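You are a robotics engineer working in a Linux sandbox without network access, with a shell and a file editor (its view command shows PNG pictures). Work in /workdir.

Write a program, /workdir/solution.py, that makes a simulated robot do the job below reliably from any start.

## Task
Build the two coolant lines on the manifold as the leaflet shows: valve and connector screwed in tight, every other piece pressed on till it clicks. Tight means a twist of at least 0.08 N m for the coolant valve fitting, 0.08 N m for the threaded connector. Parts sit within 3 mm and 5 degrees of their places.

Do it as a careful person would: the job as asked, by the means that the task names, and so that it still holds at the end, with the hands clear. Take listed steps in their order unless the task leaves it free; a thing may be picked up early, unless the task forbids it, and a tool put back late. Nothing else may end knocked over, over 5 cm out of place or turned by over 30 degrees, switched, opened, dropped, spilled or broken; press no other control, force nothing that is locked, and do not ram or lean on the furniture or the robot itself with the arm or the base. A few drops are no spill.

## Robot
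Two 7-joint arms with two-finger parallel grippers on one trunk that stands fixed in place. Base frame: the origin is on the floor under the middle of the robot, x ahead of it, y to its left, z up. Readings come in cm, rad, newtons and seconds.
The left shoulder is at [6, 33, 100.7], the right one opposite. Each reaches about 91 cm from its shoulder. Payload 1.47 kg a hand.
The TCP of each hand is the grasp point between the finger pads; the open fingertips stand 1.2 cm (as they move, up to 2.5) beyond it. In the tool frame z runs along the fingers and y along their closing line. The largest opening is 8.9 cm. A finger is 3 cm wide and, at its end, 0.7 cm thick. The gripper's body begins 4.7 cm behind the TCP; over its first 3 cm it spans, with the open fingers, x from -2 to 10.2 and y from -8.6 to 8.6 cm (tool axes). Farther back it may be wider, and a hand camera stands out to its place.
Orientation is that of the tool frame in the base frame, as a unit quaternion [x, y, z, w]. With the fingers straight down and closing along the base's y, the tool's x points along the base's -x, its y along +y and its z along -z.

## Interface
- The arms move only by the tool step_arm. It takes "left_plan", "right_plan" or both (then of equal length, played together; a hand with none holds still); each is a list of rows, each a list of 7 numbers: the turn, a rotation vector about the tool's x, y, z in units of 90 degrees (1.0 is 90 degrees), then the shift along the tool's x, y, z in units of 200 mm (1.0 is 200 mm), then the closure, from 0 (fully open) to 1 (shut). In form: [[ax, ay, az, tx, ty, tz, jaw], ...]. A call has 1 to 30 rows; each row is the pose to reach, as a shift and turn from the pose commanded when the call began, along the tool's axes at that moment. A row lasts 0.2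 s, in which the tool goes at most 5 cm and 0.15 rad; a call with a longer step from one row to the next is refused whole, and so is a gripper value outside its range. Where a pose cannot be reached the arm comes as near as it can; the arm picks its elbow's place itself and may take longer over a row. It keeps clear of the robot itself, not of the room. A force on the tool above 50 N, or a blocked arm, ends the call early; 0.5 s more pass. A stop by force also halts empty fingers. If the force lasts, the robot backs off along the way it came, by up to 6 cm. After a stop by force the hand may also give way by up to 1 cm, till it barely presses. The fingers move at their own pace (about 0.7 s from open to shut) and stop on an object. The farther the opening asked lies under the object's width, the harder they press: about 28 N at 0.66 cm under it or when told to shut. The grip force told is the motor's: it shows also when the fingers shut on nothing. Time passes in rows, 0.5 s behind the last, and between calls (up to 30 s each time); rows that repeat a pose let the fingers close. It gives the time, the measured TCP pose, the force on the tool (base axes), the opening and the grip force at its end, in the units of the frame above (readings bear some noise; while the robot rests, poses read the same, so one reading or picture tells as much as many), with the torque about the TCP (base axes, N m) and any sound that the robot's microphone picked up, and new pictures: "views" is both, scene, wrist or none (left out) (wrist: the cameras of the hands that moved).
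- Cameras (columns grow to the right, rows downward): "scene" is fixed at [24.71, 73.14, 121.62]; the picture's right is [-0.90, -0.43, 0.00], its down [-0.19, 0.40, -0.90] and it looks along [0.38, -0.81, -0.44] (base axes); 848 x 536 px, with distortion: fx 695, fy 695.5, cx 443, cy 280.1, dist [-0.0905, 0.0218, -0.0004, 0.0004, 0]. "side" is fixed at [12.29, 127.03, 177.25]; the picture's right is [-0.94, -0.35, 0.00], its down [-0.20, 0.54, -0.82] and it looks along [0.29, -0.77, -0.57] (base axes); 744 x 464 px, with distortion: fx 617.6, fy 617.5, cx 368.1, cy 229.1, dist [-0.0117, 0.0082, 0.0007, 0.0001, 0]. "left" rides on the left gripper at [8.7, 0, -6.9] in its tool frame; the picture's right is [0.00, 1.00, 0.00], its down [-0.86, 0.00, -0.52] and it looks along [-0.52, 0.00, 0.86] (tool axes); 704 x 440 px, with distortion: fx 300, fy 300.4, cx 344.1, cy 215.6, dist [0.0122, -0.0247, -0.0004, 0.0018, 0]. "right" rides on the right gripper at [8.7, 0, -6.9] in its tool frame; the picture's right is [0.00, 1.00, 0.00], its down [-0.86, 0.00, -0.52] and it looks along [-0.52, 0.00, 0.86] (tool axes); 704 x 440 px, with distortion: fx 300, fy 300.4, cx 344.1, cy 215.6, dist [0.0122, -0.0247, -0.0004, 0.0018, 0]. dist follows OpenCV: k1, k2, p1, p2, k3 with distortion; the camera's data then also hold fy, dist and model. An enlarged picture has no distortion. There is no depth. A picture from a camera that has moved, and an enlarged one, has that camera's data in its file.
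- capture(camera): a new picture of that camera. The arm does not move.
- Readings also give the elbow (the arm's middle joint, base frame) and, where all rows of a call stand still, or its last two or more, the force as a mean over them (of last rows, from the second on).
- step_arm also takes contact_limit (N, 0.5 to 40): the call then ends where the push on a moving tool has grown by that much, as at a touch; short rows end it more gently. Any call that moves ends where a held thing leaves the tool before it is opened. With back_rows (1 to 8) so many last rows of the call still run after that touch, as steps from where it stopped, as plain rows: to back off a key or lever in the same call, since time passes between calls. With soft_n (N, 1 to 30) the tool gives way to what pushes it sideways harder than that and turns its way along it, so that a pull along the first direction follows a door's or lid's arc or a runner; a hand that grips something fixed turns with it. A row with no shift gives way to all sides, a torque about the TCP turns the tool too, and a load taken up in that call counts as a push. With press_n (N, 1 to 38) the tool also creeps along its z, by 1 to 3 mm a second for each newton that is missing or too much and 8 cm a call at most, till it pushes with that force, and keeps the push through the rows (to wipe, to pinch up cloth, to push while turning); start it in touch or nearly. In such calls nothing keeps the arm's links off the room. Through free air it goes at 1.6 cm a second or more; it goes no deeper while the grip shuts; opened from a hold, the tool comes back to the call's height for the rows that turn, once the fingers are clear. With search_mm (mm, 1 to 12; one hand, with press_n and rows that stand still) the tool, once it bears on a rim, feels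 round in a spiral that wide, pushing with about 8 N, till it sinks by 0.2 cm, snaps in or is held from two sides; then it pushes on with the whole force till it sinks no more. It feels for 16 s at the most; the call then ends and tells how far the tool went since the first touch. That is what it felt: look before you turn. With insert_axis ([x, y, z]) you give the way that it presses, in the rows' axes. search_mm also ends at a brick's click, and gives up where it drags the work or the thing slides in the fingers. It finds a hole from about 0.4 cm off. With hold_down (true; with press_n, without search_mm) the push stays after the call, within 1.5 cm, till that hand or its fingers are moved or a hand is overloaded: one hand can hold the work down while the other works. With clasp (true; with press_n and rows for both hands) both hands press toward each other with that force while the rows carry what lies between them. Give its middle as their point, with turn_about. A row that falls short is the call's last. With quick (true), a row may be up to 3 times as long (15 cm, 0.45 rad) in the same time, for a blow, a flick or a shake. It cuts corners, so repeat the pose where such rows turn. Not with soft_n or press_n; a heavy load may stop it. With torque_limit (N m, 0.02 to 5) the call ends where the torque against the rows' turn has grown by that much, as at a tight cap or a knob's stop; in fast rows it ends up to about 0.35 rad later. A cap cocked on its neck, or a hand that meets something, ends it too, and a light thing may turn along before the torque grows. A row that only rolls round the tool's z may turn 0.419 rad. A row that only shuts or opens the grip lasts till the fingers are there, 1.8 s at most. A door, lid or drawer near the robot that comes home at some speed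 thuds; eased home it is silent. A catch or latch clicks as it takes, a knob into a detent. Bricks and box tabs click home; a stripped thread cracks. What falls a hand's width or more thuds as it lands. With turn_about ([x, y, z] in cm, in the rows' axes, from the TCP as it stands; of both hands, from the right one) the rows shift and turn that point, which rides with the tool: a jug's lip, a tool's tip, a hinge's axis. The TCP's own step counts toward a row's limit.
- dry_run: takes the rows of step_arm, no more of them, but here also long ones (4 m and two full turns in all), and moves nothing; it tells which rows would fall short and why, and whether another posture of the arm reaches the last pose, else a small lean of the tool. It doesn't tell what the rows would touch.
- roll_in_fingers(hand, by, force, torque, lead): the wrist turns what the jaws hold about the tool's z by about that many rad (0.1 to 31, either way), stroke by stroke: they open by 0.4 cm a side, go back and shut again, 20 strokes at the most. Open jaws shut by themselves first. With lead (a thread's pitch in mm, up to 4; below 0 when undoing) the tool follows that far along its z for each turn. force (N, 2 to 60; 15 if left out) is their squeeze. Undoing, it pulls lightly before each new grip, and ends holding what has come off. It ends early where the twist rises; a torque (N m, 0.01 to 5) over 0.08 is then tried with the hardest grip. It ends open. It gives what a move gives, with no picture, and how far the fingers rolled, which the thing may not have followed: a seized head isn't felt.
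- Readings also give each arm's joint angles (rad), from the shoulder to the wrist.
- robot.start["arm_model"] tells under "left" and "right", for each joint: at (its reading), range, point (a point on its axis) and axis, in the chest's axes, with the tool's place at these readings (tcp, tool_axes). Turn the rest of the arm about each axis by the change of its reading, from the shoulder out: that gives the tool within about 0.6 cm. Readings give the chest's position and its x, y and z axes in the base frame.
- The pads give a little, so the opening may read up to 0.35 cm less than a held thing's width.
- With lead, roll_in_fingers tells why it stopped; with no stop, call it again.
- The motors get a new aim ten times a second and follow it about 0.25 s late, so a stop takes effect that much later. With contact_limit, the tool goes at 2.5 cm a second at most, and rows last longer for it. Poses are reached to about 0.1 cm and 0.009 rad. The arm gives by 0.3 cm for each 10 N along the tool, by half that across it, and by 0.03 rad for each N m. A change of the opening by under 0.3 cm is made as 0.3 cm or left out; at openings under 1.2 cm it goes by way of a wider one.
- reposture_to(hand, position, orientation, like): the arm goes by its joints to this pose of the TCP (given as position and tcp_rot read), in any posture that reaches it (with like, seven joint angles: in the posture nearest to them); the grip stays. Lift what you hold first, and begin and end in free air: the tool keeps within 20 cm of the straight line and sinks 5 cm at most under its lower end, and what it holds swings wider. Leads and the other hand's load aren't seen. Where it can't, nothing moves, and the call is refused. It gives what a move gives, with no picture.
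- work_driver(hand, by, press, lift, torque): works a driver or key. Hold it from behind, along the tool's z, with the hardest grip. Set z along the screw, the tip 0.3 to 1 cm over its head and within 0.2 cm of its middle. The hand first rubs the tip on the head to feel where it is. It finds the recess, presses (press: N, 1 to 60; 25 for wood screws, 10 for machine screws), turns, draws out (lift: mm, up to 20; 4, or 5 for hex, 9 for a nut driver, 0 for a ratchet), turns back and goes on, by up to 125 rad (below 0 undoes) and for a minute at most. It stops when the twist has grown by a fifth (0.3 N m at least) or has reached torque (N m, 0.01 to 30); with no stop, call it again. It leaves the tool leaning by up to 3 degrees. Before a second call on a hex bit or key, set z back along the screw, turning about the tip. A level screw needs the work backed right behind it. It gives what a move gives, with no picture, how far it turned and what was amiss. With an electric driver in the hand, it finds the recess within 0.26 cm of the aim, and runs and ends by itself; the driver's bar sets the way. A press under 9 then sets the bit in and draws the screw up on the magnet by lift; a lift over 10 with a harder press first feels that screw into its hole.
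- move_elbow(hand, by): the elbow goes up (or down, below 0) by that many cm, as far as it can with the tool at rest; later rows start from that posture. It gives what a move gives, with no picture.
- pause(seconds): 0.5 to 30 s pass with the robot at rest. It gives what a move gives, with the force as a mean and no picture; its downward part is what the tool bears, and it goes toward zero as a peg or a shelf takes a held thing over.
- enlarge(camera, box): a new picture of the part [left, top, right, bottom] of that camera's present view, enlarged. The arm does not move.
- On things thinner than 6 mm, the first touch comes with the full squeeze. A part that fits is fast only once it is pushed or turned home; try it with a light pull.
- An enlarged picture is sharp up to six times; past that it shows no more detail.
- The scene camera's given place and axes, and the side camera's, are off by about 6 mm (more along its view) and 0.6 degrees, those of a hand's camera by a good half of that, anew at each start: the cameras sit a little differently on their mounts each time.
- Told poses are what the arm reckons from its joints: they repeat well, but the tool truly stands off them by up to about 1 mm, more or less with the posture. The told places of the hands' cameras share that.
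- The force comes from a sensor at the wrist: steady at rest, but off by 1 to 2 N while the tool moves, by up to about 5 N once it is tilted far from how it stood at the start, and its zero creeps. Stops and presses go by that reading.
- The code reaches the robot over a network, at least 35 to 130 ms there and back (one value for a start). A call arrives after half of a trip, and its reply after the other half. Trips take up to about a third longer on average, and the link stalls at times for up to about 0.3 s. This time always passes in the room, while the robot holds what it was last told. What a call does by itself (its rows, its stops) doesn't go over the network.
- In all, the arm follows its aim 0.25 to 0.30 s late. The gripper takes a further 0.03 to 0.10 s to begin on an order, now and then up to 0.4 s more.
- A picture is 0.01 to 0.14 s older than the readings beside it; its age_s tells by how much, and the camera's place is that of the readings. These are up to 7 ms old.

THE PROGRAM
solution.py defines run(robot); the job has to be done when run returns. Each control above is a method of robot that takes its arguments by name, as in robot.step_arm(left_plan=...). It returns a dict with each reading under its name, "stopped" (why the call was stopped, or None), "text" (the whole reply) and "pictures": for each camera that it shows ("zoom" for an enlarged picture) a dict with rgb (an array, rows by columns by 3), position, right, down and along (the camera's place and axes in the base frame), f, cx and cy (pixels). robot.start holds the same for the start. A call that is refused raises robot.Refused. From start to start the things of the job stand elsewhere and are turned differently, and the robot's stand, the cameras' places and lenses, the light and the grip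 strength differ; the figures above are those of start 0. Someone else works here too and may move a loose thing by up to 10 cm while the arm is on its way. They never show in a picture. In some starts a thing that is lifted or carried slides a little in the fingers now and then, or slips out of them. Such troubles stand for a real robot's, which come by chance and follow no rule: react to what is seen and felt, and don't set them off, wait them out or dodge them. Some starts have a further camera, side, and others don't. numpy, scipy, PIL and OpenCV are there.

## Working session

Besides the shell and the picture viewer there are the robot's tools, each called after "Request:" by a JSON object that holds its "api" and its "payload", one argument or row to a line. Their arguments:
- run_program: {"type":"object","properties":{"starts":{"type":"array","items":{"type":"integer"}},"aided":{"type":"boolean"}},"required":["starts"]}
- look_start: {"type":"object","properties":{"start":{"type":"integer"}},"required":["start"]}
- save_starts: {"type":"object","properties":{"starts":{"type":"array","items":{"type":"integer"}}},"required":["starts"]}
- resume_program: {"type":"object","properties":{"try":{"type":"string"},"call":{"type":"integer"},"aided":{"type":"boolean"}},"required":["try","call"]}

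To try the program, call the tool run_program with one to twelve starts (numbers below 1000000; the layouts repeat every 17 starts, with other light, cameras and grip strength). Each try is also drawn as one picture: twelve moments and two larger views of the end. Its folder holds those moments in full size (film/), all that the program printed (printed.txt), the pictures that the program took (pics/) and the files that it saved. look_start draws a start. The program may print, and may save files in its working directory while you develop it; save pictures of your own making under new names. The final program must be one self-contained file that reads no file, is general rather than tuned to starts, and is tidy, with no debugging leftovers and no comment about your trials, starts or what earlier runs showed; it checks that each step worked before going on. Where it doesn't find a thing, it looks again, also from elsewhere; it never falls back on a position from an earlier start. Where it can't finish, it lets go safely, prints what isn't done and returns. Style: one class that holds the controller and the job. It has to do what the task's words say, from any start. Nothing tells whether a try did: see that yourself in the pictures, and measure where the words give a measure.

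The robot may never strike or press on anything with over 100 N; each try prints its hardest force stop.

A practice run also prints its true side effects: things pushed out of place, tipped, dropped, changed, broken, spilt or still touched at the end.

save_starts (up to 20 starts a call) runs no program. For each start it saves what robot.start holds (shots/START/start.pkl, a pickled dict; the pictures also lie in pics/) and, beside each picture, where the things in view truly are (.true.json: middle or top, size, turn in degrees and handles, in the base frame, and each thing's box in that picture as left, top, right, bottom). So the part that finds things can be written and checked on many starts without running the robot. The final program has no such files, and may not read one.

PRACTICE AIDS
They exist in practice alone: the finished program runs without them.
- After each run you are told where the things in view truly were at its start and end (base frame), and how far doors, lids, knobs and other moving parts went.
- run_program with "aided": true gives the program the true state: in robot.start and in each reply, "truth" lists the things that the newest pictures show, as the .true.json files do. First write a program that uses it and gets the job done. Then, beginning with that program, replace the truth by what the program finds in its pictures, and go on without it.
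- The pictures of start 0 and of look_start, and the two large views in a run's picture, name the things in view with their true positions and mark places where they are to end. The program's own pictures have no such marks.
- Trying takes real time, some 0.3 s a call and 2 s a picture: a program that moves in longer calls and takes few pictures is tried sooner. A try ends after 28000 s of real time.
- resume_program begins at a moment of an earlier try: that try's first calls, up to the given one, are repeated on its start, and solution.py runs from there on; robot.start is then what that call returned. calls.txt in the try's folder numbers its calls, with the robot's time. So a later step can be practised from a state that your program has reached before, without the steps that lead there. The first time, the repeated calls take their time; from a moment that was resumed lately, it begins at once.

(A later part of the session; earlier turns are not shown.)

```bash
cd /workdir && sed -n 1,500p src/g_class.py
```

```text
# ---------------------------------------------------------------- the job

NO_LOAD = np.zeros((0, 3))
TIGHT_NM, TIGHTENING = 0.12, 0.245
SEATING_PUSH, GRIP_BEARS, PADS_RUB, HARDEST_PUSH, ARM_STIFFNESS = 8, 25, 6, 34, 20
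ASKEW, MOST_ASKEW, BRANCH_ASKEW, BRANCH_SPRING = np.radians([2.5, 4.3, 3.5, 2.0])
WALL_GAP = 13.5
ATTEMPTS = 6


class Setback(Exception):
    """A step did not work out; the scene is looked at anew."""


class CoolantLines:
    def __init__(self, robot):
        self.robot = robot
        self.state = dict(robot.start)
        self.lens = {hand: robot.start["pictures"][hand] for hand in HANDS}
        self.arms = {hand: arm_geometry(robot.start, hand) for hand in HANDS}
        self.white = {hand: white_of(make_view(self.lens[hand], 1, np.zeros(6), WIDEST, pose())) for hand in HANDS}
        self.mount = {hand: np.zeros(6) for hand in HANDS}
        self.bench = {hand: pose() for hand in HANDS}
        self.opening = {hand: WIDEST for hand in HANDS}
        self.aim = {hand: self.told(hand) for hand in HANDS}
        self.idle = {hand: np.zeros(6) for hand in HANDS}
        self.resting = dict.fromkeys(HANDS)
        self.hands, self.active, self.ends, self.lane = [], None, None, None
        self.steps, self.step, self.loose, self.held, self.laid = leaflet_steps(), None, [], None, []
        self.ground = unmapped_bench()
        self.terrain = make_terrain(self.ground)
        self.clicks, self.setbacks, self.random = 0, 0, np.random.default_rng(0)

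    # ------------------------------------------------------------ readings and plain moves

    def call(self, control, **arguments):
        try:
            reply = getattr(self.robot, control)(**arguments)
        except self.robot.Refused as refusal:
            raise Setback(f"{control} was refused: {refusal}") from refusal
        self.state.update(reply)
        heard = " ".join(line for line in reply["text"].splitlines() if "heard" in line)
        self.clicks += "snap" in heard or "click" in heard
        doubtful = self.step if "pop" in heard else None
        while doubtful and doubtful.below:
            doubtful.fast = doubtful.done = False
            doubtful = doubtful.below
        return reply

    def told(self, hand):
        return pose(Rotation.from_quat(self.state[hand + "_tcp_rot"]).as_matrix(), self.state[hand + "_position"])

    def tool(self, hand):
        return inverse(self.bench[hand]) @ self.told(hand)

    def aimed(self, hand):
        return inverse(self.bench[hand]) @ self.aim[hand]

    def joints(self, hand):
        return np.array(self.state[hand + "_joint angles"])

    def width(self, hand):
        return self.state[hand + "_gripper_width"]

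    def wrench(self, hand):
        """The force and the torque on the tool as read, in the bench's axes."""
        readings = np.array([self.state[hand + "_ft_force"], self.state[hand + "_ft_torque"]])
        return (readings @ self.bench[hand][:3, :3]).ravel()

    def borne(self, hand):
        """How much force and torque have changed since the hand was last free."""
        return self.wrench(hand) - self.idle[hand]

    def shoulder(self, hand):
        return carry(inverse(self.bench[hand]), self.arms[hand].shoulder)

    def rows(self, hand, steps, **options):
        """Plays steps (a turn in rad and a shift in cm, in the tool's axes) with the present opening."""
        jaw = float(np.clip(1 - self.opening[hand] / WIDEST, 0, 1))
        plan = [[*map(float, np.asarray(step) / ([np.pi / 2] * 3 + [20] * 3)), jaw] for step in steps]
        reply = self.call("step_arm", **{hand + "_plan": plan}, **options)
        self.aim[hand] = self.aim[hand] @ pose(rot(steps[-1][:3]), steps[-1][3:])
        if reply["stopped"] or "press_n" in options:
            self.aim[hand] = self.told(hand)
        return reply

    def grip(self, hand, opening):
        self.opening[hand] = opening
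        self.rows(hand, np.zeros((2, 6)))

    def glide(self, hand, goal, stride=1.5, swing=0.12, **options):
        """Moves the tool straight to a pose, and tells whether something stopped it."""
        way = inverse(self.aim[hand]) @ self.bench[hand] @ goal
        turn, shift = rot_vector(way[:3, :3]), way[:3, 3]
        count = int(np.clip(np.ceil(max(length(shift) / stride, length(turn) / swing)), 1, 29))
        shares = [*np.arange(1, count + 1) / count, 1]
        return self.rows(hand, np.outer(shares, [*turn, *shift]), **options)["stopped"]

    def move_freely(self, hand, goal, stride=1.5):
        """Moves the tool straight to a pose where nothing should be in its way."""
        for _ in range(2):
            stopped = self.glide(hand, goal, stride, contact_limit=8)
            self.aim[hand], miss = self.told(hand), apart(self.tool(hand), goal)[0]
            if stopped or miss < 0.13:
                break
        if stopped or miss > 0.5:
            raise Setback("the hand was held up on its way")
        self.idle[hand] = self.wrench(hand)

    def relax(self, hand):
        """Gives way to what pushes on the tool, till little of that is left."""
        self.glide(hand, self.tool(hand), 0.4)
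        for _ in range(4):
            force = self.borne(hand)[:3]
            if length(force) < 3:
                break
            self.glide(hand, shifted(self.aimed(hand), force / ARM_STIFFNESS), 0.2)
        self.aim[hand] = self.told(hand)

    def twist(self, hand, angle, **options):
        """Turns the tool about the upright through its TCP, and tells whether something stopped it."""
        return self.glide(hand, turned(self.aimed(hand), rot_z(angle), self.aimed(hand)[:3, 3]), **options)

    def lead(self, hand, goal):
        """Takes the fingertips to a pose against a resistance: as the arm gives, its aim is led on by the miss."""
        aim, tip = goal, fingertip(self.width(hand)) * Z
        for _ in range(6):
            self.glide(hand, aim, 0.25, 0.08)
            miss = carry(goal, tip) - carry(self.tool(hand), tip)
            if not 0.025 < length(miss[:2]) < 1.0 or length(self.borne(hand)[:3]) > 12:
                break
            aim = shifted(aim, miss * [0.8, 0.8, 0])

    def settle(self, hand, force, lowest):
        """Pushes a held part down till a click, this force or this height, giving way where a ball guides it aside."""
        clicks = self.clicks
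        for _ in range(32):
            borne = self.borne(hand)[:3]
            if self.clicks > clicks or borne[2] > force or self.tool(hand)[2, 3] < lowest:
                break
            aside = np.clip(borne * [0.8, 0.8, 0] / ARM_STIFFNESS, -0.15, 0.15)
            self.glide(hand, shifted(self.aimed(hand), aside - 0.13 * Z), 0.1)

    def wiggle(self, hand):
        """Circles the tool a little about its aim, so that what it presses on a ball does not stick halfway."""
        angles = np.linspace(0, 4 * np.pi, 21)
        shifts = np.minimum(0.2, 0.5 * np.sin(angles / 4))[:, None] * (rot_z(angles) @ X) @ self.tool(hand)[:3, :3]
        self.rows(hand, np.hstack([0 * shifts, shifts]))

    def feel_in(self, hand, force, reach):
        """Presses down, feeling round for the hole under what the hand holds."""
        down = -self.tool(hand)[2, :3]
        self.rows(hand, np.zeros((3, 6)), press_n=force, search_mm=reach, insert_axis=down.tolist())
        self.relax(hand)

    def push(self, hand, force):
        """Pushes straight down from a light touch till there is a click or this force; tells whether there was.

        The arm gives under the load, also sideways, so its aim is led on by what it has given.
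        """
        start, clicks = self.tool(hand), self.clicks
        aim, borne = self.aimed(hand), 0.0
        while self.clicks == clicks and borne < force:
            given = (start - self.tool(hand))[:3, 3]
            if given[2] >= 1.0 or start[2, 3] - aim[2, 3] >= 3.5:
                break
            aim = shifted(aim, given * [1, 1, 0] - np.clip((force - borne) / ARM_STIFFNESS, 0.12, 0.4) * Z)
            if self.glide(hand, aim, 0.1):
                break
            borne = self.borne(hand)[2]
        self.relax(hand)
        return self.clicks > clicks or borne >= force

    def whim(self):
        """A little chance in a choice, so that a step that did not work out is tried in another way."""
        return 0.15 * min(self.setbacks, 3) * self.random.normal()

    def view(self, hand, picture):
        return make_view(picture, self.white[hand], self.mount[hand], self.width(hand), self.bench[hand])

    def look(self, hand, box):
        return self.view(hand, self.call("enlarge", camera=hand, box=[int(v) for v in box])["pictures"]["zoom"])

    def look_at(self, hand, target, radius):
        """An enlarged view of what lies around a target."""
        lens = self.lens[hand]
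        size = np.array(lens["rgb"].shape[1::-1])
        seen = carry(inverse(self.tool(hand) @ CAMERA), target)
        half = np.minimum(lens["f"] * radius / max(seen[2], 1) * np.array([1.3, 1]), size / 2)
        middle = np.clip([lens["cx"], lens["cy"]] + lens["f"] * seen[:2] / max(seen[2], 1), half, size - half)
        return self.look(hand, (*(middle - half), *(middle + half)))

    # ------------------------------------------------------------ postures and routes

    def arm_places(self, hand, joints):
        """The tool's pose and the centres of balls that cover the arm, in the bench frame."""
        tools, balls = forward(self.arms[hand], joints)
        to_bench = inverse(self.bench[hand])
        return to_bench @ tools, carry(to_bench, balls)

    def set_lane(self, trust):
        """The arms stay within the bench's ends, where walls may stand, or else no farther out than the shoulders."""
        right, left = trust * self.ends + [WALL_GAP, -WALL_GAP]
        self.lane = min(right, self.shoulder("right")[1] - 1.5), max(left, self.shoulder("left")[1] + 1.5)
        self.resting = dict.fromkeys(HANDS)
        self.resting = {hand: self.rest_posture(hand) for hand in HANDS}

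    def arm_room(self, hand, joints, terrain=None):
        """The room to spare between an arm and the bench, its ends and the robot's trunk.

        With a terrain to plan on, the other arm is taken to be at rest; else things count as they are now.
        """
        tools, balls = self.arm_places(hand, joints)
        own = carry(self.bench[hand], balls)
        mine = np.concatenate([balls, carry(tools, HAND_BALLS)], -2)
        gaps_to = [mine[..., 1] - self.lane[0], self.lane[1] - mine[..., 1],
                   np.maximum(own[..., 0] - PLATFORM_FRONT, own[..., 2] - PLATFORM_TOP - 2) - ARM_RADIUS,
                   length(own[..., 5:, :2] - self.arms[hand].shoulder[:2]) - 17]
        other = HANDS[hand == "left"]
        other_joints = self.resting[other] if terrain else self.joints(other)
        if other_joints is not None:
            their_tool, theirs = self.arm_places(other, other_joints)
            theirs = np.vstack([theirs, carry(their_tool, HAND_BALLS)])
            gaps_to.append(length(mine[..., None, :] - theirs).min(-1) - 2 * ARM_RADIUS - 3)
        over_bench = headroom((terrain or self.terrain).arm, balls) - ARM_RADIUS
        return np.minimum(over_bench, np.concatenate(gaps_to, -1).min(-1))

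    def posture(self, hand, tool, near=None, terrain=None):
        """The easiest clear posture for a tool pose and its cost, or None; only such as an arm takes by itself."""
        joints = postures(self.arms[hand], self.bench[hand] @ tool)
        cost = strain(self.arms[hand], joints)
        if near is not None:
            cost = cost + 0.15 * length(joints - near)
        order = np.argsort(cost)[:60]
        order = order[~np.tril(length(joints[order, None] - joints[order]) < 1.2, -1).any(1)]
        order = order[self.arm_room(hand, joints[order], terrain) > 0] if len(order) else order
        return Record(joints=joints[order[0]], cost=cost[order[0]]) if len(order) else None

    def load(self, hand):
        holds = self.held and self.held.hand == hand
        return carry(self.held.pose, self.held.part.shape.points[::9]) if holds else NO_LOAD

    def hand_room(self, hand, tools):
        """How far the hand and its load pass over everything."""
        fingers, body = hand_points(round(self.width(hand), 1))
        return headroom(self.terrain.passing, carry(tools, np.vstack([fingers[::5], body, self.load(hand)])))

    def courses(self, hand, begin, end, least_room):
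        """Ways for the TCP between two postures, the lowest first: its places, and the share of the swing done at each.

        What the hand holds may fall, so it is first of all kept to the middle of the bench and just over things.
        """
        def room_along(places, shares):
            turns = self.arm_places(hand, begin + shares[:, None] * (end - begin))[0][:, :3, :3]
            return self.hand_room(hand, pose(turns, places))

        first, swung, last = self.arm_places(hand, np.linspace(begin, end, 3))[0][:, :3, 3]
        straight, swing = (first + last) / 2, abs(end - begin).max()
        for early, spare in product((0.65, 0.3), (0.4, 2.5)) if self.held else ():
            inward = first + (np.clip(first[0], 0, 10) - first[0]) * X
            places, shares = in_steps([first, inward, inward, last], [0, 0, early, 1], swing)
            places[:, 2] = min(first[2], last[2])
            need = places[:, 2] + np.maximum(0, least_room + spare - room_along(places, shares))
            places[:, 2] = (need - 1.5 * abs(np.subtract.outer(*[np.arange(len(need))] * 2))).max(1)
            yield in_steps([first, *places, last], [0, *shares, 1], swing)
        for rise, middle in product((0, 3, 6, 10, 15, 21), (straight, swung, (-9, *straight[1:]))):
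            corners = np.array([first, first, middle, last, last])
            if self.held:
                corners[2, 0] = max(corners[2, 0], -3)
            corners[1:4, 2] = np.maximum(corners[1:4, 2], max(first[2], last[2]) + rise if rise else 0)
            course = in_steps(corners, [0, 0, 0.5, 1, 1], swing)
            if room_along(*course).min() > least_room - 1:
                yield course

    def routes(self, hand, begin, end, slack=0.0):
        """Ways from one posture toward another that keep clear of everything, and farther where the elbow may swing."""
        def rooms(joints):
            room = self.arm_room(hand, joints)
            return np.array([room.min(), (room - 7 * (freedom(arm, joints) < 0.07)).min()])

        arm, ends = self.arms[hand], np.array([begin, end])
        tools = self.arm_places(hand, ends)[0]
        arm_rooms = np.minimum(-1, rooms(ends) - 0.5) - slack
        hand_room = min(1.5, self.hand_room(hand, tools).min() - 0.3) - slack / 2
        for places, shares in self.courses(hand, begin, end, hand_room):
            way = in_strides(arm, homing(arm, begin, end, carry(self.bench[hand], places), shares))[1:]
            taken = self.arm_places(hand, way)[0]
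            if (max(apart(taken[-1], tools[1])) < 0.03 and self.hand_room(hand, taken).min() > hand_room
                    and all(rooms(way) > arm_rooms)):
                yield way

    def route(self, hand, begin, end):
        """A clear way into about a posture, with the wrist bent the same way or no more awkwardly; or None."""
        for way in islice(self.routes(hand, begin, end), 5):
            off, (taken, meant) = abs(way[-1] - end), strain(self.arms[hand], np.array([way[-1], end]))
            if off[:4].max() < 1.2 and (off[4:].max() < 1.5 or taken < meant + 1):
                return way
        return None

    def waypoints(self, hand, joints):
        """Postures by way of which an arm may get to one that it cannot go to directly."""
        halfway = self.arm_places(hand, (self.joints(hand) + joints) / 2)[0]
        tools = [self.above(hand, tool, least) for tool, least in ((self.tool(hand), 0), (halfway, 0), (halfway, 8))]
        for pitch, ahead, beside in product((0.5, 0.0, 1.0), (-9, 2), (0.5, 0.0, 0.9)):
            tools.append(pose(rot_y(-pitch) @ TOOL_DOWN, (ahead, beside * self.shoulder(hand)[1], 27)))
        return [found.joints for found in (self.posture(hand, tool, joints) for tool in tools) if found]

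    def way_to(self, hand, joints, tried):
        """A route to a posture, or else to a waypoint not yet tried from which there is one; with its goal.

        Failing that, any way will do that gets the tool there or to a waypoint, also a narrower one.
        """
        here = self.joints(hand)
        way = self.route(hand, here, joints)
        if way is not None:
            return way, joints
        vias = [via for via in self.waypoints(hand, joints) if abs(via - [here, *tried]).max(1).min() > 0.2]
        for via in vias:
            way = next(self.routes(hand, here, via), None)
            if way is not None and self.route(hand, self.swivel(hand, way[-1], via)[1], joints) is not None:
                return way, via
        for goal, slack in product([joints, *vias], (0.0, 2.0)):
            way = next(self.routes(hand, here, goal, slack), None)
            if way is not None:
                return way, goal
        raise Setback("no clear way for the arm")

    def travel(self, hand, joints):
        """Takes the arm to a posture through free air."""
        tried = []
        for _ in range(7):
            way, goal = self.way_to(hand, joints, tried)
            if self.go_along(hand, way):
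                self.bring_elbow(hand, goal)
                if goal is joints:
                    return
                tried.append(goal)
        raise Setback("the arm does not take the posture")

    def go_along(self, hand, way):
        """Leads the tool as these postures would, and tells whether the arm has kept to them to the end."""
        effort = np.cumsum(np.where(freedom(self.arms[hand], way) < 0.13, 4, 1))
        for piece in np.split(way, 1 + np.flatnonzero(np.diff(effort * (effort[-1] // 13 + 1) // (effort[-1] + 1)))):
            tools = forward(self.arms[hand], piece)[0]
            steps = inverse(self.aim[hand]) @ tools
            reply = self.rows(hand, np.hstack([rot_vector(steps[:, :3, :3]), steps[:, :3, 3]]))
            distance, angle = apart(self.told(hand), tools[-1])
            self.aim[hand] = self.told(hand) if distance > 0.25 or angle > 0.03 else self.aim[hand]
            if reply["stopped"] or distance > 1 or angle > 0.1:
                raise Setback(f"the arm did not get through: {reply['stopped'] or 'it fell short'}")
            if abs(self.joints(hand) - piece[-1]).max() > 0.25:
                return False
        return True

    def swivel(self, hand, joints, goal):
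        """How far the elbow can be raised, with the tool at rest, toward where a goal has it; and the posture then."""
        arm = self.arms[hand]
        way = steer(arm, np.linspace(joints, goal, 8), forward(arm, joints)[0][None])
        heights = forward(arm, way)[1][:, 0, 2]
        end = heights.argmax() or -1
        clear = self.arm_room(hand, way).min() > min(-1.5, self.arm_room(hand, joints) - 0.5)
        lift = heights[end] - heights[0]
        return (lift, way[end]) if clear and abs(lift) > 0.6 else (0.0, joints)

    def bring_elbow(self, hand, goal):
        lift = self.swivel(hand, self.joints(hand), goal)[0]
        if lift:
            self.call("move_elbow", hand=hand, by=float(lift))

    def above(self, hand, tool, least):
        """A tool pose raised till hand and load pass over everything."""
        return shifted(tool, max(least, 1.8 - self.hand_room(hand, tool)) * Z)

    def hover(self, hand, tool, near, least):
        found = (self.posture(hand, self.above(hand, tool, least), near)
                 or self.posture(hand, self.above(hand, tool, 2.0), near))
        if found is None:
            raise Setback("the arm cannot get above the place")
        self.travel(hand, found.joints)

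    def rise(self, hand, least):
        self.move_freely(hand, self.above(hand, self.tool(hand), least))

    def rest_posture(self, hand):
        """A posture out of the other arm's way: before the own shoulder, with the hand's camera turned outward."""
        shoulder, plans = self.arms[hand].shoulder, []
        side = np.sign(shoulder[1])
        for ahead, outward, spin in product((36, 41, 46, 51), (8, 4, 0, -5, -10), (1.5, 0.8, 0)):
            place = shoulder[0] + ahead, shoulder[1] + side * outward, self.bench[hand][2, 3] + 33
            tool = inverse(self.bench[hand]) @ pose(rot_z(side * spin) @ TOOL_DOWN, place)
            found = self.posture(hand, tool, terrain=self.terrain)
            if found:
                room = min(4, self.arm_room(hand, found.joints, self.terrain))
                plans.append((0.5 * found.cost + 0.1 * (ahead - outward) - 0.5 * spin - 0.3 * room, found.joints))
        return min(plans, key=lambda plan: plan[0])[1] if plans else self.joints(hand)

    def rest(self, hand):
        if max(apart(self.told(hand), forward(self.arms[hand], self.resting[hand])[0])) > 0.5:
            self.travel(hand, self.resting[hand])

    def use(self, hand):
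        if self.active != hand:
            self.rest(HANDS[hand == "left"])
            self.active = hand

    # ------------------------------------------------------------ looking

    def vantages(self, hand, target, distance):
        """Postures from which the hand's camera sees a target clear of the fingers."""
        self.use(hand)
        self.grip(hand, WIDEST)
        outward = target - self.shoulder(hand)
        found = []
        for heading, pitch, spin in product((np.arctan2(outward[1], outward[0]), 0.0, 0.7, -0.7),
                                            np.radians([0, 20, 40, 60, 80]), np.radians(np.arange(0, 360, 45))):
            turn = rot_z(heading) @ rot_y(-pitch) @ TOOL_DOWN @ rot_z(spin)
            sight = turn @ CAMERA[:3, :3] @ unit([0, -0.25, 1])
            tool = pose(turn, target - distance * sight - turn @ CAMERA[:3, 3])
            spot = sight[2] < -0.45 and self.hand_room(hand, tool) > 1.5 and self.posture(hand, tool, self.joints(hand))
            if spot:
                hidden = headroom(self.terrain.fingers[2], target - np.arange(3, distance, 0.3)[:, None] * sight) < 0
                found.append(Record(joints=spot.joints, cost=spot.cost + 2 * hidden, sight=sight, turn=turn))
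        return found

    def go_to_vantage(self, hand, spots, dislike):
        """Takes the camera to the best of these vantages that the arm can get to."""
        if not spots:
            raise Setback("no place to look from")
        spots = sorted(spots, key=lambda spot: spot.cost + dislike(spot) + 2 * self.whim())[:6]
        spot = next((spot for spot in spots if self.route(hand, self.joints(hand), spot.joints) is not None), spots[0])
        self.travel(hand, spot.joints)
        return spot

    def close_views(self, hand, target, radius, steepness, toward=None, count=2):
        """Near views of a target from different sides, looking down about this steeply and about this way."""
        def dislike(spot):
            astray = 0 if toward is None else 1 - unit(spot.sight[:2]) @ toward[:2]
            return (4 * abs(spot.sight[2] + steepness) + 4 * astray
                    + sum(0.2 * length(spot.joints - old.joints) + 5 * max(0, 1 - angle_between(spot.sight, old.sight))
                          for old in taken))

        spots, taken, views = [], [], []
        for distance in (14, 18, 23, 28):
            spots += self.vantages(hand, target, distance) if len(spots) < 40 else []
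        for _ in range(count):
            taken.append(self.go_to_vantage(hand, spots, dislike))
            views.append(self.look_at(hand, target, radius))
        return views

    def nearest_hand(self, point):
        return min(self.hands, key=lambda hand: length(point - self.shoulder(hand)) - 4 * (hand == self.active))

    def roll_and_look(self, hand):
        """A view with the hand a little higher and its wrist rolled on toward the middle of its range."""
        joints = self.joints(hand)
        before, after = forward(self.arms[hand], [joints, joints - np.copysign(0.4, joints[6]) * np.eye(7)[6]])[0]
        self.glide(hand, shifted(self.tool(hand) @ inverse(before) @ after, 1.5 * Z), contact_limit=8)
        return self.view(hand, self.call("capture", camera=hand)["pictures"][hand])

    def find_bench(self):
        """Finds the manifold in views from both hands, turned so that the fingers do not hide it in all of them."""
        views = [self.view(hand, self.lens[hand]) for hand in HANDS]
        for _ in range(2):
            views += [self.roll_and_look(hand) for hand in 2 * HANDS]
            bench, score = find_manifold(views)
            if score > 0.55:
                bench = squared_to_edge(views, bench)
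                self.bench, self.ends = {hand: bench for hand in HANDS}, bench_ends(views, bench)
                self.set_lane(0.88)
                return
        raise Setback("the manifold is not to be seen")

    def calibrate_hand(self, hand):
        """Measures the bench frame, as this arm reckons it, and its camera's mount from views of the manifold."""
        target = BLOCK_TOP / 2 * Z
        far = self.vantages(hand, target, 25)
        near = self.vantages(hand, target, 15) + self.vantages(hand, target, 17) or far
        seen, views = [], []

        def sameness(spot):
            differences = [0.5 * length(rot_vector(spot.turn @ old.turn.T)) + 2 * angle_between(spot.sight, old.sight)
                           for old in seen]
            return -2.5 * min(differences, default=-2 * spot.sight[2])

        while len(views) < 18:
            seen.append(self.go_to_vantage(hand, near if len(views) % 3 else far, sameness))
            views.append(self.look_at(hand, target, 9))
            if len(views) in (12, 15, 18):
                bench, mount, marks = calibrate(views, find_manifold(views, pose())[0])
                if marks >= 24:
                    self.bench.update({each: self.bench[hand] @ bench for each in HANDS if each not in self.hands})
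                    self.mount[hand] = mount
                    self.hands.append(hand)
                    self.set_lane(0.88)
                    return
        print(f"The {hand} camera could not be calibrated.")

    def built(self):
        return [step.part for step in self.steps if step.part]
```

```bash
cd /workdir && cat src/a_core.py && cat dbg.py | head -80
```

```text
"""Builds the two coolant lines on the manifold.

Lengths are in cm and poses are 4 x 4 matrices. Once the manifold is found, things are placed in the bench frame:
its origin is on the bench top under the manifold's middle, x points to the inlet (the back), y to the valve's port.
A part's frame has its origin in the middle of its foot, z toward its top and x along its wide side.
"""
from functools import lru_cache
from itertools import islice, permutations, product
from types import SimpleNamespace

import cv2
import numpy as np
from scipy.optimize import least_squares
from scipy.spatial import ConvexHull
from scipy.spatial.transform import Rotation

X, Y, Z = np.eye(3)
HANDS = ("left", "right")


class Record(SimpleNamespace):
    """Named values that belong together; a record equals only itself."""
    __eq__, __ne__, __hash__ = object.__eq__, object.__ne__, object.__hash__


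# ---------------------------------------------------------------- geometry

def unit(v):
    v = np.asarray(v, float)
    return v / np.maximum(np.linalg.norm(v, axis=-1, keepdims=True), 1e-9)


def length(v):
    return np.linalg.norm(v, axis=-1)


def rot_y(angle):
    c, s, o = np.cos(angle), np.sin(angle), np.zeros_like(angle, float)
    return np.stack([c, o, s, o, o + 1, o, -s, o, c], -1).reshape(np.shape(angle) + (3, 3))


def rot_z(angle):
    c, s, o = np.cos(angle), np.sin(angle), np.zeros_like(angle, float)
    return np.stack([c, -s, o, s, c, o, o, o, o + 1], -1).reshape(np.shape(angle) + (3, 3))


def rot(vector):
    return Rotation.from_rotvec(vector).as_matrix()


def rot_vector(matrix):
    return Rotation.from_matrix(matrix).as_rotvec()


def yaw_of(frame):
    return np.arctan2(frame[1, 0], frame[0, 0])


def pose(turn=np.eye(3), place=(0, 0, 0)):
    turn, place = np.asarray(turn, float), np.asarray(place, float)
    out = np.zeros(np.broadcast_shapes(turn.shape[:-2], place.shape[:-1]) + (4, 4))
    out[..., :3, :3], out[..., :3, 3], out[..., 3, 3] = turn, place, 1
    return out


def shifted(frame, shift):
    return pose(frame[..., :3, :3], frame[..., :3, 3] + shift)


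def turned(frame, turn, pivot):
    return pose(turn @ frame[:3, :3], pivot + turn @ (frame[:3, 3] - pivot))


def inverse(frame):
    return np.linalg.inv(frame)


def carry(frame, points):
    """Points given in a frame (or in each of a stack of frames), in the frame's parent."""
    points = np.asarray(points, float)
    origin = frame[..., :3, 3] if points.ndim == 1 else frame[..., None, :3, 3]
    return points @ np.swapaxes(frame[..., :3, :3], -1, -2) + origin


def angle_between(a, b):
    return np.arccos(np.clip((unit(a) * unit(b)).sum(-1), -1, 1))


def box_points(low, high, step):
    """Points on the faces of a box."""
    ticks = [np.linspace(a, b, int(np.ceil((b - a) / step)) + 1) for a, b in zip(low, high)]
    grid = np.stack(np.meshgrid(*ticks), -1).reshape(-1, 3)
    return grid[(np.isclose(grid, low) | np.isclose(grid, high)).any(1)]


# ---------------------------------------------------------------- the arms and hands

WIDEST = 8.9
PAD_HALF, PAD_LENGTH, PAD_THICK = 1.5, 4.0, 0.7
CAMERA = pose(np.array([[0, 1, 0], [-0.856, 0, -0.517], [-0.517, 0, 0.856]]).T, (8.7, 0, -6.9))
TOOL_DOWN = np.diag([1.0, -1.0, -1.0])
ARM_RADIUS = 6.5
HAND_BALLS = np.array([(0, 0, -10), (5, 0, -8), (0, 0, -2)])
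PLATFORM_FRONT, PLATFORM_TOP = 22.0, 75.0


def fingertip(opening):
    """How far the fingertips stand beyond the TCP."""
    return float(np.interp(opening, [0, 3.2, 4.4, 5.5, 7.2, 8.9], [2.45, 2.45, 2.33, 2.15, 1.77, 1.2]))


@lru_cache(maxsize=None)
def hand_points(opening):
    """Points on the fingers and on the rest of the hand, in the tool frame."""
    side, tip = opening / 2, fingertip(opening)
    finger = np.vstack([box_points((-PAD_HALF, side, tip - PAD_LENGTH), (PAD_HALF, side + PAD_THICK, tip), 0.5),
                        box_points((-0.9, side + 0.9, tip - PAD_LENGTH), (0.9, side + 1.25, tip - 0.9), 0.6)])
    joints = [(side + 0.3, -4.7), (side + 0.3, tip - 4.5), (side + 1.5, tip - 4.4), (side + 4.8, tip - 6.8),
              (side + 4.4, tip - 9)]
    link = np.array([(x, y, z) for a, b in zip(joints, joints[1:]) for y, z in np.linspace(a, b, 4)
                     for x in (-1.2, 0, 1.2)])
    body = np.vstack([link, link * [1, -1, 1], box_points((-2.4, -5.2, -8), (2.4, 5.2, -4.7), 1.7),
                      box_points((-3.7, -5.2, -15), (3.7, 5.2, -9), 2.1), box_points((-5.8, -2, -12), (-3, 2, -8.2), 2),
                      box_points((7.2, -1.6, -10.1), (11, 1.6, -6.3), 1.9), np.linspace((4, 0, -12), (7, 0, -9.5), 3)])
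    return np.vstack([finger, finger * [1, -1, 1]]), body


def arm_geometry(start, hand):
    """The arm's links, found by turning the told joints back to zero."""
    model, chest = start["arm_model"][hand], pose(np.array(start["chest axes"]).T, start["chest position"])
    frame, points, axes = chest, [], []
    for reading, point, axis in zip(model["at"], np.array(model["point"]), unit(model["axis"])):
        points.append(carry(frame, point))
        axes.append(frame[:3, :3] @ axis)
        frame = frame @ turned(pose(), rot(-reading * axis), point)
    tool = frame @ pose(np.array(model["tool_axes"]).T, model["tcp"])
    upper, fore = (points[3] - points[0]) * [1, 0, 1], (points[5] - points[3]) * [1, 0, 1]
    return Record(shoulder=points[0], upper=upper, fore=fore, last=(tool[:3, 3] - points[5]) * [1, 0, 1],
                  sign=np.sign([axis[2 - i % 2] for i, axis in enumerate(axes)]), tool=np.round(tool[:3, :3]),
                  straight=np.arctan2(upper[0], upper[2]) - np.arctan2(fore[0], fore[2]),
                  limits=np.array(model["range"]).T)


def forward(arm, joints):
    """The tool's pose and the centres of balls that cover the arm (the elbow first), for each set of joints."""
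    q = np.moveaxis(np.asarray(joints, float) * arm.sign, -1, 0)
    upper = rot_z(q[0]) @ rot_y(q[1]) @ rot_z(q[2])
    fore = upper @ rot_y(q[3])
    last = fore @ rot_z(q[4]) @ rot_y(q[5])
    elbow = arm.shoulder + upper @ arm.upper
    wrist = elbow + fore @ arm.fore
    balls = [elbow] + [elbow + fore @ (arm.fore * [1, 1, share]) for share in (0.2, 0.45, 0.7, 0.85, 1)]
    balls += [wrist + last @ (arm.last * [1, 1, share]) for share in (0, 0.25)]
    return pose(last @ rot_z(q[6]) @ arm.tool, wrist + last @ arm.last), np.stack(balls, -2)


def postures(arm, tool, finer=None):
    """Joint sets that put the tool at a pose, in closed form for a range of angles of the last joint."""
    q7 = np.linspace(-2.9, 2.9, 117) if finer is None else finer
    last = tool[:3, :3] @ arm.tool.T @ rot_z(-q7)
    span = tool[:3, 3] - last @ arm.last - arm.shoulder
    a, b = length(arm.upper), length(arm.fore)
    cosine = (length(span) ** 2 - a * a - b * b) / (2 * a * b)
    q4 = arm.straight + np.arccos(np.clip(cosine, -1, 1))
    folded = arm.upper + rot_y(q4) @ arm.fore
    slant, span = np.arctan2(folded[:, 0], folded[:, 2]), unit(span)
    along = (last[:, :, 1] * span).sum(1)
    across = unit(last[:, :, 1] - along[:, None] * span)
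    swivel = -along / np.tan(q4 - slant) / np.sqrt(np.maximum(1 - along ** 2, 1e-9))
    ok = (abs(cosine) < 0.96) & (abs(swivel) < 1)
    if finer is None and 0 < ok.sum() < 30:
        return postures(arm, tool, (q7[ok, None] + [-0.025, -0.0125, 0, 0.0125]).ravel())
    q7, last, q4, slant, span, across, swivel = (v[ok] for v in (q7, last, q4, slant, span, across, swivel[:, None]))
    found = []
    for side, flip in product((1, -1), (1, -1)):
        normal = swivel * across + side * np.sqrt(1 - swivel ** 2) * np.cross(span, across)
        upper = np.stack([normal, np.cross(span, normal), span], -1) @ rot_y(-slant)
        wrist = np.swapaxes(upper @ rot_y(q4), 1, 2) @ last
        found.append(np.stack([np.arctan2(flip * upper[:, 1, 2], flip * upper[:, 0, 2]),
                               flip * np.arccos(np.clip(upper[:, 2, 2], -1, 1)),
                               np.arctan2(flip * upper[:, 2, 1], -flip * upper[:, 2, 0]), q4,
                               np.arctan2(-wrist[:, 0, 1], wrist[:, 1, 1]),
                               np.arctan2(-wrist[:, 2, 0], wrist[:, 2, 2]), q7], -1))
    joints = np.concatenate(found) * arm.sign
    allowed = ((joints > arm.limits[0] + 0.14) & (joints < arm.limits[1] - 0.14)).all(1)
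    return joints[allowed & (joints[:, 1] * arm.sign[1] > -0.9) & (abs(joints[:, 2]) < 0.7)]


def strain(arm, joints):
    """How awkward postures are: twisted, near a joint's end, stretched out or with too many axes in line."""
    room = np.minimum(joints - arm.limits[0], arm.limits[1] - joints)
    bend = joints[..., 3] - arm.straight
    return (5 * (np.maximum(0, 0.6 - room) ** 2).sum(-1) + 8 * np.maximum(0, 0.75 - bend) ** 2
            + joints ** 2 @ [0, 0, 0.5, 0, 0.3, 0, 0.04]
            + 1.5 * np.exp(-(joints[..., 1] ** 2 + joints[..., 5] ** 2) / 0.25))


def misses(arm, joints, tools):
    """How far joint sets miss tool poses, and how that shrinks as each joint turns."""
    now = forward(arm, joints[:, None] + np.vstack([np.zeros(7), 1e-4 * np.eye(7)]))[0]
    turn = tools[:, None, :3, :3] @ np.swapaxes(now[..., :3, :3], -1, -2)
    miss = np.concatenate([(tools[:, None, :3, 3] - now[..., :3, 3]) / 15,
                           rot_vector(turn.reshape(-1, 3, 3)).reshape(-1, 8, 3)], -1)
    return miss[:, 0], (miss[:, :1] - miss[:, 1:]) / 1e-4


def freedom(arm, joints):
    """How far postures are from such in which the tool cannot move some way, and the elbow swings at random."""
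    return np.linalg.svd(misses(arm, joints, forward(arm, joints)[0])[1], compute_uv=False)[:, -1]


def steer(arm, joints, tools, rounds=8):
    """Joint sets near the given ones that come as near to the tool poses as they can."""
    def least_step(slope, miss):
        return (slope @ np.linalg.solve(np.swapaxes(slope, 1, 2) @ slope + 0.004 * np.eye(6), miss[..., None]))[..., 0]

    low, high = arm.limits + [[0.1], [-0.1]]
    low[3] = arm.straight + 0.25
    low, high = np.minimum(low, joints), np.maximum(high, joints)
    for _ in range(rounds):
        miss, slope = misses(arm, joints, tools)
        step = least_step(slope, miss)
        pinned = (joints <= low) & (step < 0) | (joints >= high) & (step > 0)
        if pinned.any():
            step = least_step(slope * ~pinned[..., None], miss)
        joints = np.clip(joints + step * 0.25 / np.maximum(0.25, abs(step).max(1, keepdims=True)), low, high)
    return joints


def homing(arm, joints, goal, places, shares):
    """The postures on a way toward a goal posture, with the TCP at these places as these shares of it are done.

    An arm that is led by its tool moves its joints as little as it can, so it ends with its elbow elsewhere. Each
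    turn of the tool is chosen from the posture that the arm then has, so that the wrist bends the goal's way.
    """
    way = [joints]
    for place, before, share in zip(places[1:], shares, shares[1:]):
        wish = way[-1] + (goal - way[-1]) * (share - before) / max(1 - before, 1e-6)
        wish[:4] = steer(arm, wish[None], pose(forward(arm, wish)[0][:3, :3], place)[None], 2)[0, :4]
        turn = rot_vector(forward(arm, goal)[0][:3, :3] @ forward(arm, wish)[0][:3, :3].T)
        tool = pose(rot(turn * np.clip(3 * share - 2, 0, 1) ** 2) @ forward(arm, wish)[0][:3, :3], place)
        way.append(steer(arm, way[-1][None], tool[None], 3)[0])
    way.append(steer(arm, way[-1][None], forward(arm, goal)[0][None])[0])
    return np.array(way)


def in_steps(corners, shares, swing):
    """Places along corners, each with the share of a swing of the joints that is done there, in small even steps."""
    effort = np.cumsum([0, *(length(np.diff(corners, axis=0)) / 3 + np.diff(shares) * swing / 0.12)])
    at = np.linspace(0, effort[-1], int(effort[-1]) + 3)
    places = np.stack([np.interp(at, effort, column) for column in np.transpose(corners)], -1)
    return places, np.interp(at, effort, shares)


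def apart(a, b):
    """The distance and the angle between poses."""
    cosine = ((a[..., :3, :3] * b[..., :3, :3]).sum((-1, -2)) - 1) / 2
    return length((a - b)[..., :3, 3]), np.arccos(np.clip(cosine, -1, 1))


def in_strides(arm, way):
    """A way of postures taken anew, so that the tool goes in even strides of at most 2.5 cm and 0.11 rad."""
    way = np.vstack([np.linspace(a, b, 4, endpoint=False) for a, b in zip(way, way[1:])] + [way[-1]])
    tools = forward(arm, way)[0]
    distance, angle = apart(tools[:-1], tools[1:])
    effort = np.cumsum([0, *np.max([distance / 2.5, angle / 0.11, abs(np.diff(way, axis=0)).max(1) / 0.15], 0) + 1e-6])
    at = np.linspace(0, effort[-1], int(effort[-1]) + 2)
    return np.stack([np.interp(at, effort, column) for column in way.T], -1)



# ---- development harness
import pickle,time,traceback
STOP=None; TRIES=6; RESUME=None; EXP=None
import io,zlib
_SH={x.name:x for x in(VALVE,CONNECTOR,SHORT_HOSE,LONG_HOSE,BRANCH,ROUND_NOZZLE,FLAT_NOZZLE)}
_KEYS=('step','white','mount','bench','opening','aim','hands','active','ends','lane','resting','steps','loose','held','ground','clicks','state','idle')
class _P(pickle.Pickler):
    def persistent_id(s,o):
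        if o is Record: return 'Record'
        return o.name if isinstance(o,Record) and hasattr(o,'skin') else None
class _U(pickle.Unpickler):
    def persistent_load(s,n): return Record if n=='Record' else _SH[n]
def _save(s):
    d={k:getattr(s,k) for k in _KEYS}; d['state']={k:v for k,v in d['state'].items() if k not in('pictures','text')}
    b=io.BytesIO(); _P(b).dump(d); return zlib.compress(b.getvalue(),1)
def _load(s,b):
    for k,v in _U(io.BytesIO(zlib.decompress(b))).load().items(): setattr(s,k,v)
    s.remap()
    for st in s.steps:
        if not hasattr(st,'fast'): st.fast=st.done

def tell(s,tag,name):
    import builtins
    h=s.active; s.N[0]+=1; T=s.robot.capture(camera=h)['truth']
    m=f"{tag} {[(t['name'][:5],*t['centre'],t['yaw'],t['tilt']) for t in T if any(n in t['name'] for n in name.split()) and t['centre'][2]>75.5]} w{s.width(h)} F{s.borne(h)}"
    builtins.print(m); s.LOG('TRUTH '+m)
def _wrap(s,name,show=None):
    f=getattr(s,name)
    def g(*a,**k):
        t=time.process_time(); d=' '.join(x.shape.name if hasattr(x,'shape') and hasattr(x.shape,'name') else x for x in a if isinstance(x,str) or isinstance(x,Record))
        name=='lies_ready' or s.LOG(f"> {name} {d}"); s.tag.append(name)
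        if name not in('close_views','lies_ready'): s.STATES[s.N[0]]=_save(s)
        try: r=f(*a,**k)
        finally: s.tag.pop()
        if show: s.LOG(f"< {name} {d} {show(r)} cpu{time.process_time()-t:.1f}")
        return r
    setattr(s,name,g)
def run(robot):
    np.set_printoptions(precision=2,suppress=True,linewidth=200)
    if RESUME: robot.start['pictures']={h:robot.capture(camera=h)['pictures'][h] for h in HANDS}
    s=CoolantLines(robot); pics=[]; lines=[]; s.tag=['top']; N=[0]; snaps=[]
    s.STATES={}; s.N=N
    s.LOG=lambda m: lines.append(f"[{N[0]}] {m}")
    raw=s.call
    def call(c,**k):
        N[0]+=1
        try: r=raw(c,**k)
        except Setback:
            s.LOG(f"refused {c} {k} from {s.joints(k.get('hand','left'))}"); raise
        h=k.get('hand') or k.get('camera') or ('left' if 'left_plan' in k else 'right')
        if c=='enlarge':
            p=dict(r['pictures']['zoom']); p['rgb']=cv2.imencode('.jpg',p['rgb'][:,:,::-1],[1,97,cv2.IMWRITE_JPEG_SAMPLING_FACTOR,0x111111])[1]
            p.update(hand=h,tag='/'.join(s.tag[1:]),w=s.width(h),bench=s.bench[h],mount=s.mount[h],white=s.white[h],n=N[0],tool=s.tool(h),truth=r.get('truth'),
                     parts=[(q.shape.name,q.frame.copy()) for q in s.loose+s.built()],held=s.held and (s.held.part.shape.name,s.held.pose.copy())); pics.append(p)
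        elif c!='capture':
            ex=[l for l in r['text'].splitlines() if not l.startswith(('left','right','clock','chest'))]
            s.LOG(f"   {c[:4]} {h[0]} { {a:b for a,b in k.items() if a in('contact_limit','press_n','search_mm','torque_limit')} or ''} p{s.tool(h)[:3,3]} F{np.array(r[h+'_ft_force'])@s.bench[h][:3,:3]} Tz{r[h+'_ft_torque'][2]} w{s.width(h)} g{r[h+'_gripper_force']} {' '.join(ex).replace('the force on the tool changed by as much as was asked','TOUCH').split('; the commanded pose')[0][:230]} {' '.join(l for l in ex if 'heard' in l)}")
        return r
    s.call=call
    rr=s.rows
    def rows(h,steps,**o):
        r=rr(h,steps,**o); e=inverse(s.bench[h])@s.aim[h]; lines[-1]+=f" aim-p{(e-s.tool(h))[:3,3]} n{len(steps)} q{s.joints(h)}"; return r
    s.rows=rows
    ga=s.go_along
    def go_along(h,way):
        k=len(lines); ok=ga(h,way); lines[k:]=[f"[{N[0]}]    go {h[0]} n{len(way)} {'' if ok else 'STRAYED'} p{s.tool(h)[:3,3]} q{s.joints(h)} dq{abs(s.joints(h)-way[-1]).max():.2f}"]; return ok
    s.go_along=go_along
    be=s.bring_elbow
    def bring_elbow(h,J):
        k=len(lines); z=s.state[h+'_elbow'][2]; p=s.tool(h); be(h,J)
        if len(lines)>k: lines[k:]=[f"[{N[0]}]    elbow {s.state[h+'_elbow'][2]-z:.1f} moved{length((p-s.tool(h))[:3,3]):.2f} q{s.joints(h)} dq{abs(s.joints(h)-J).max():.2f}"]
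    s.bring_elbow=bring_elbow
    P=lambda p: p and f"{p.hand} merit{p.merit:.2f} val{p.value:.2f} w{p.width:.2f} d{p.depth:.2f} z{p.tool[:3,2]} axis{p.held[:3,2]} foot{p.held[:3,3]}"
    for n in('gather','aim_branch','nudge','move_aside','uncover','turn_valve_on','take','lay_down','set_on','screw_in','tighten','turn_in_port','press_on','recover','close_views','carry_out'): _wrap(s,n)
    _wrap(s,'calibrate_hand',lambda r:[(h,s.bench[h][:3,3]) for h in s.hands])
    def sv(r): snaps.append((s.ground,[(q.shape.name,q.frame.copy()) for q in s.loose],dict(s.bench),s.lane,list(s.hands))); return [(q.shape.name[:3],round(q.score,2)) for q in s.loose]
    _wrap(s,'survey',sv); _wrap(s,'lies_ready')
    _wrap(s,'check_hold',lambda r:f"axis{s.held.pose[:3,2]} x{s.held.pose[:3,0]} foot{s.held.pose[:3,3]}")
    _wrap(s,'examine',lambda r:{k:round(float(v),3) for k,v in vars(r).items()})
```

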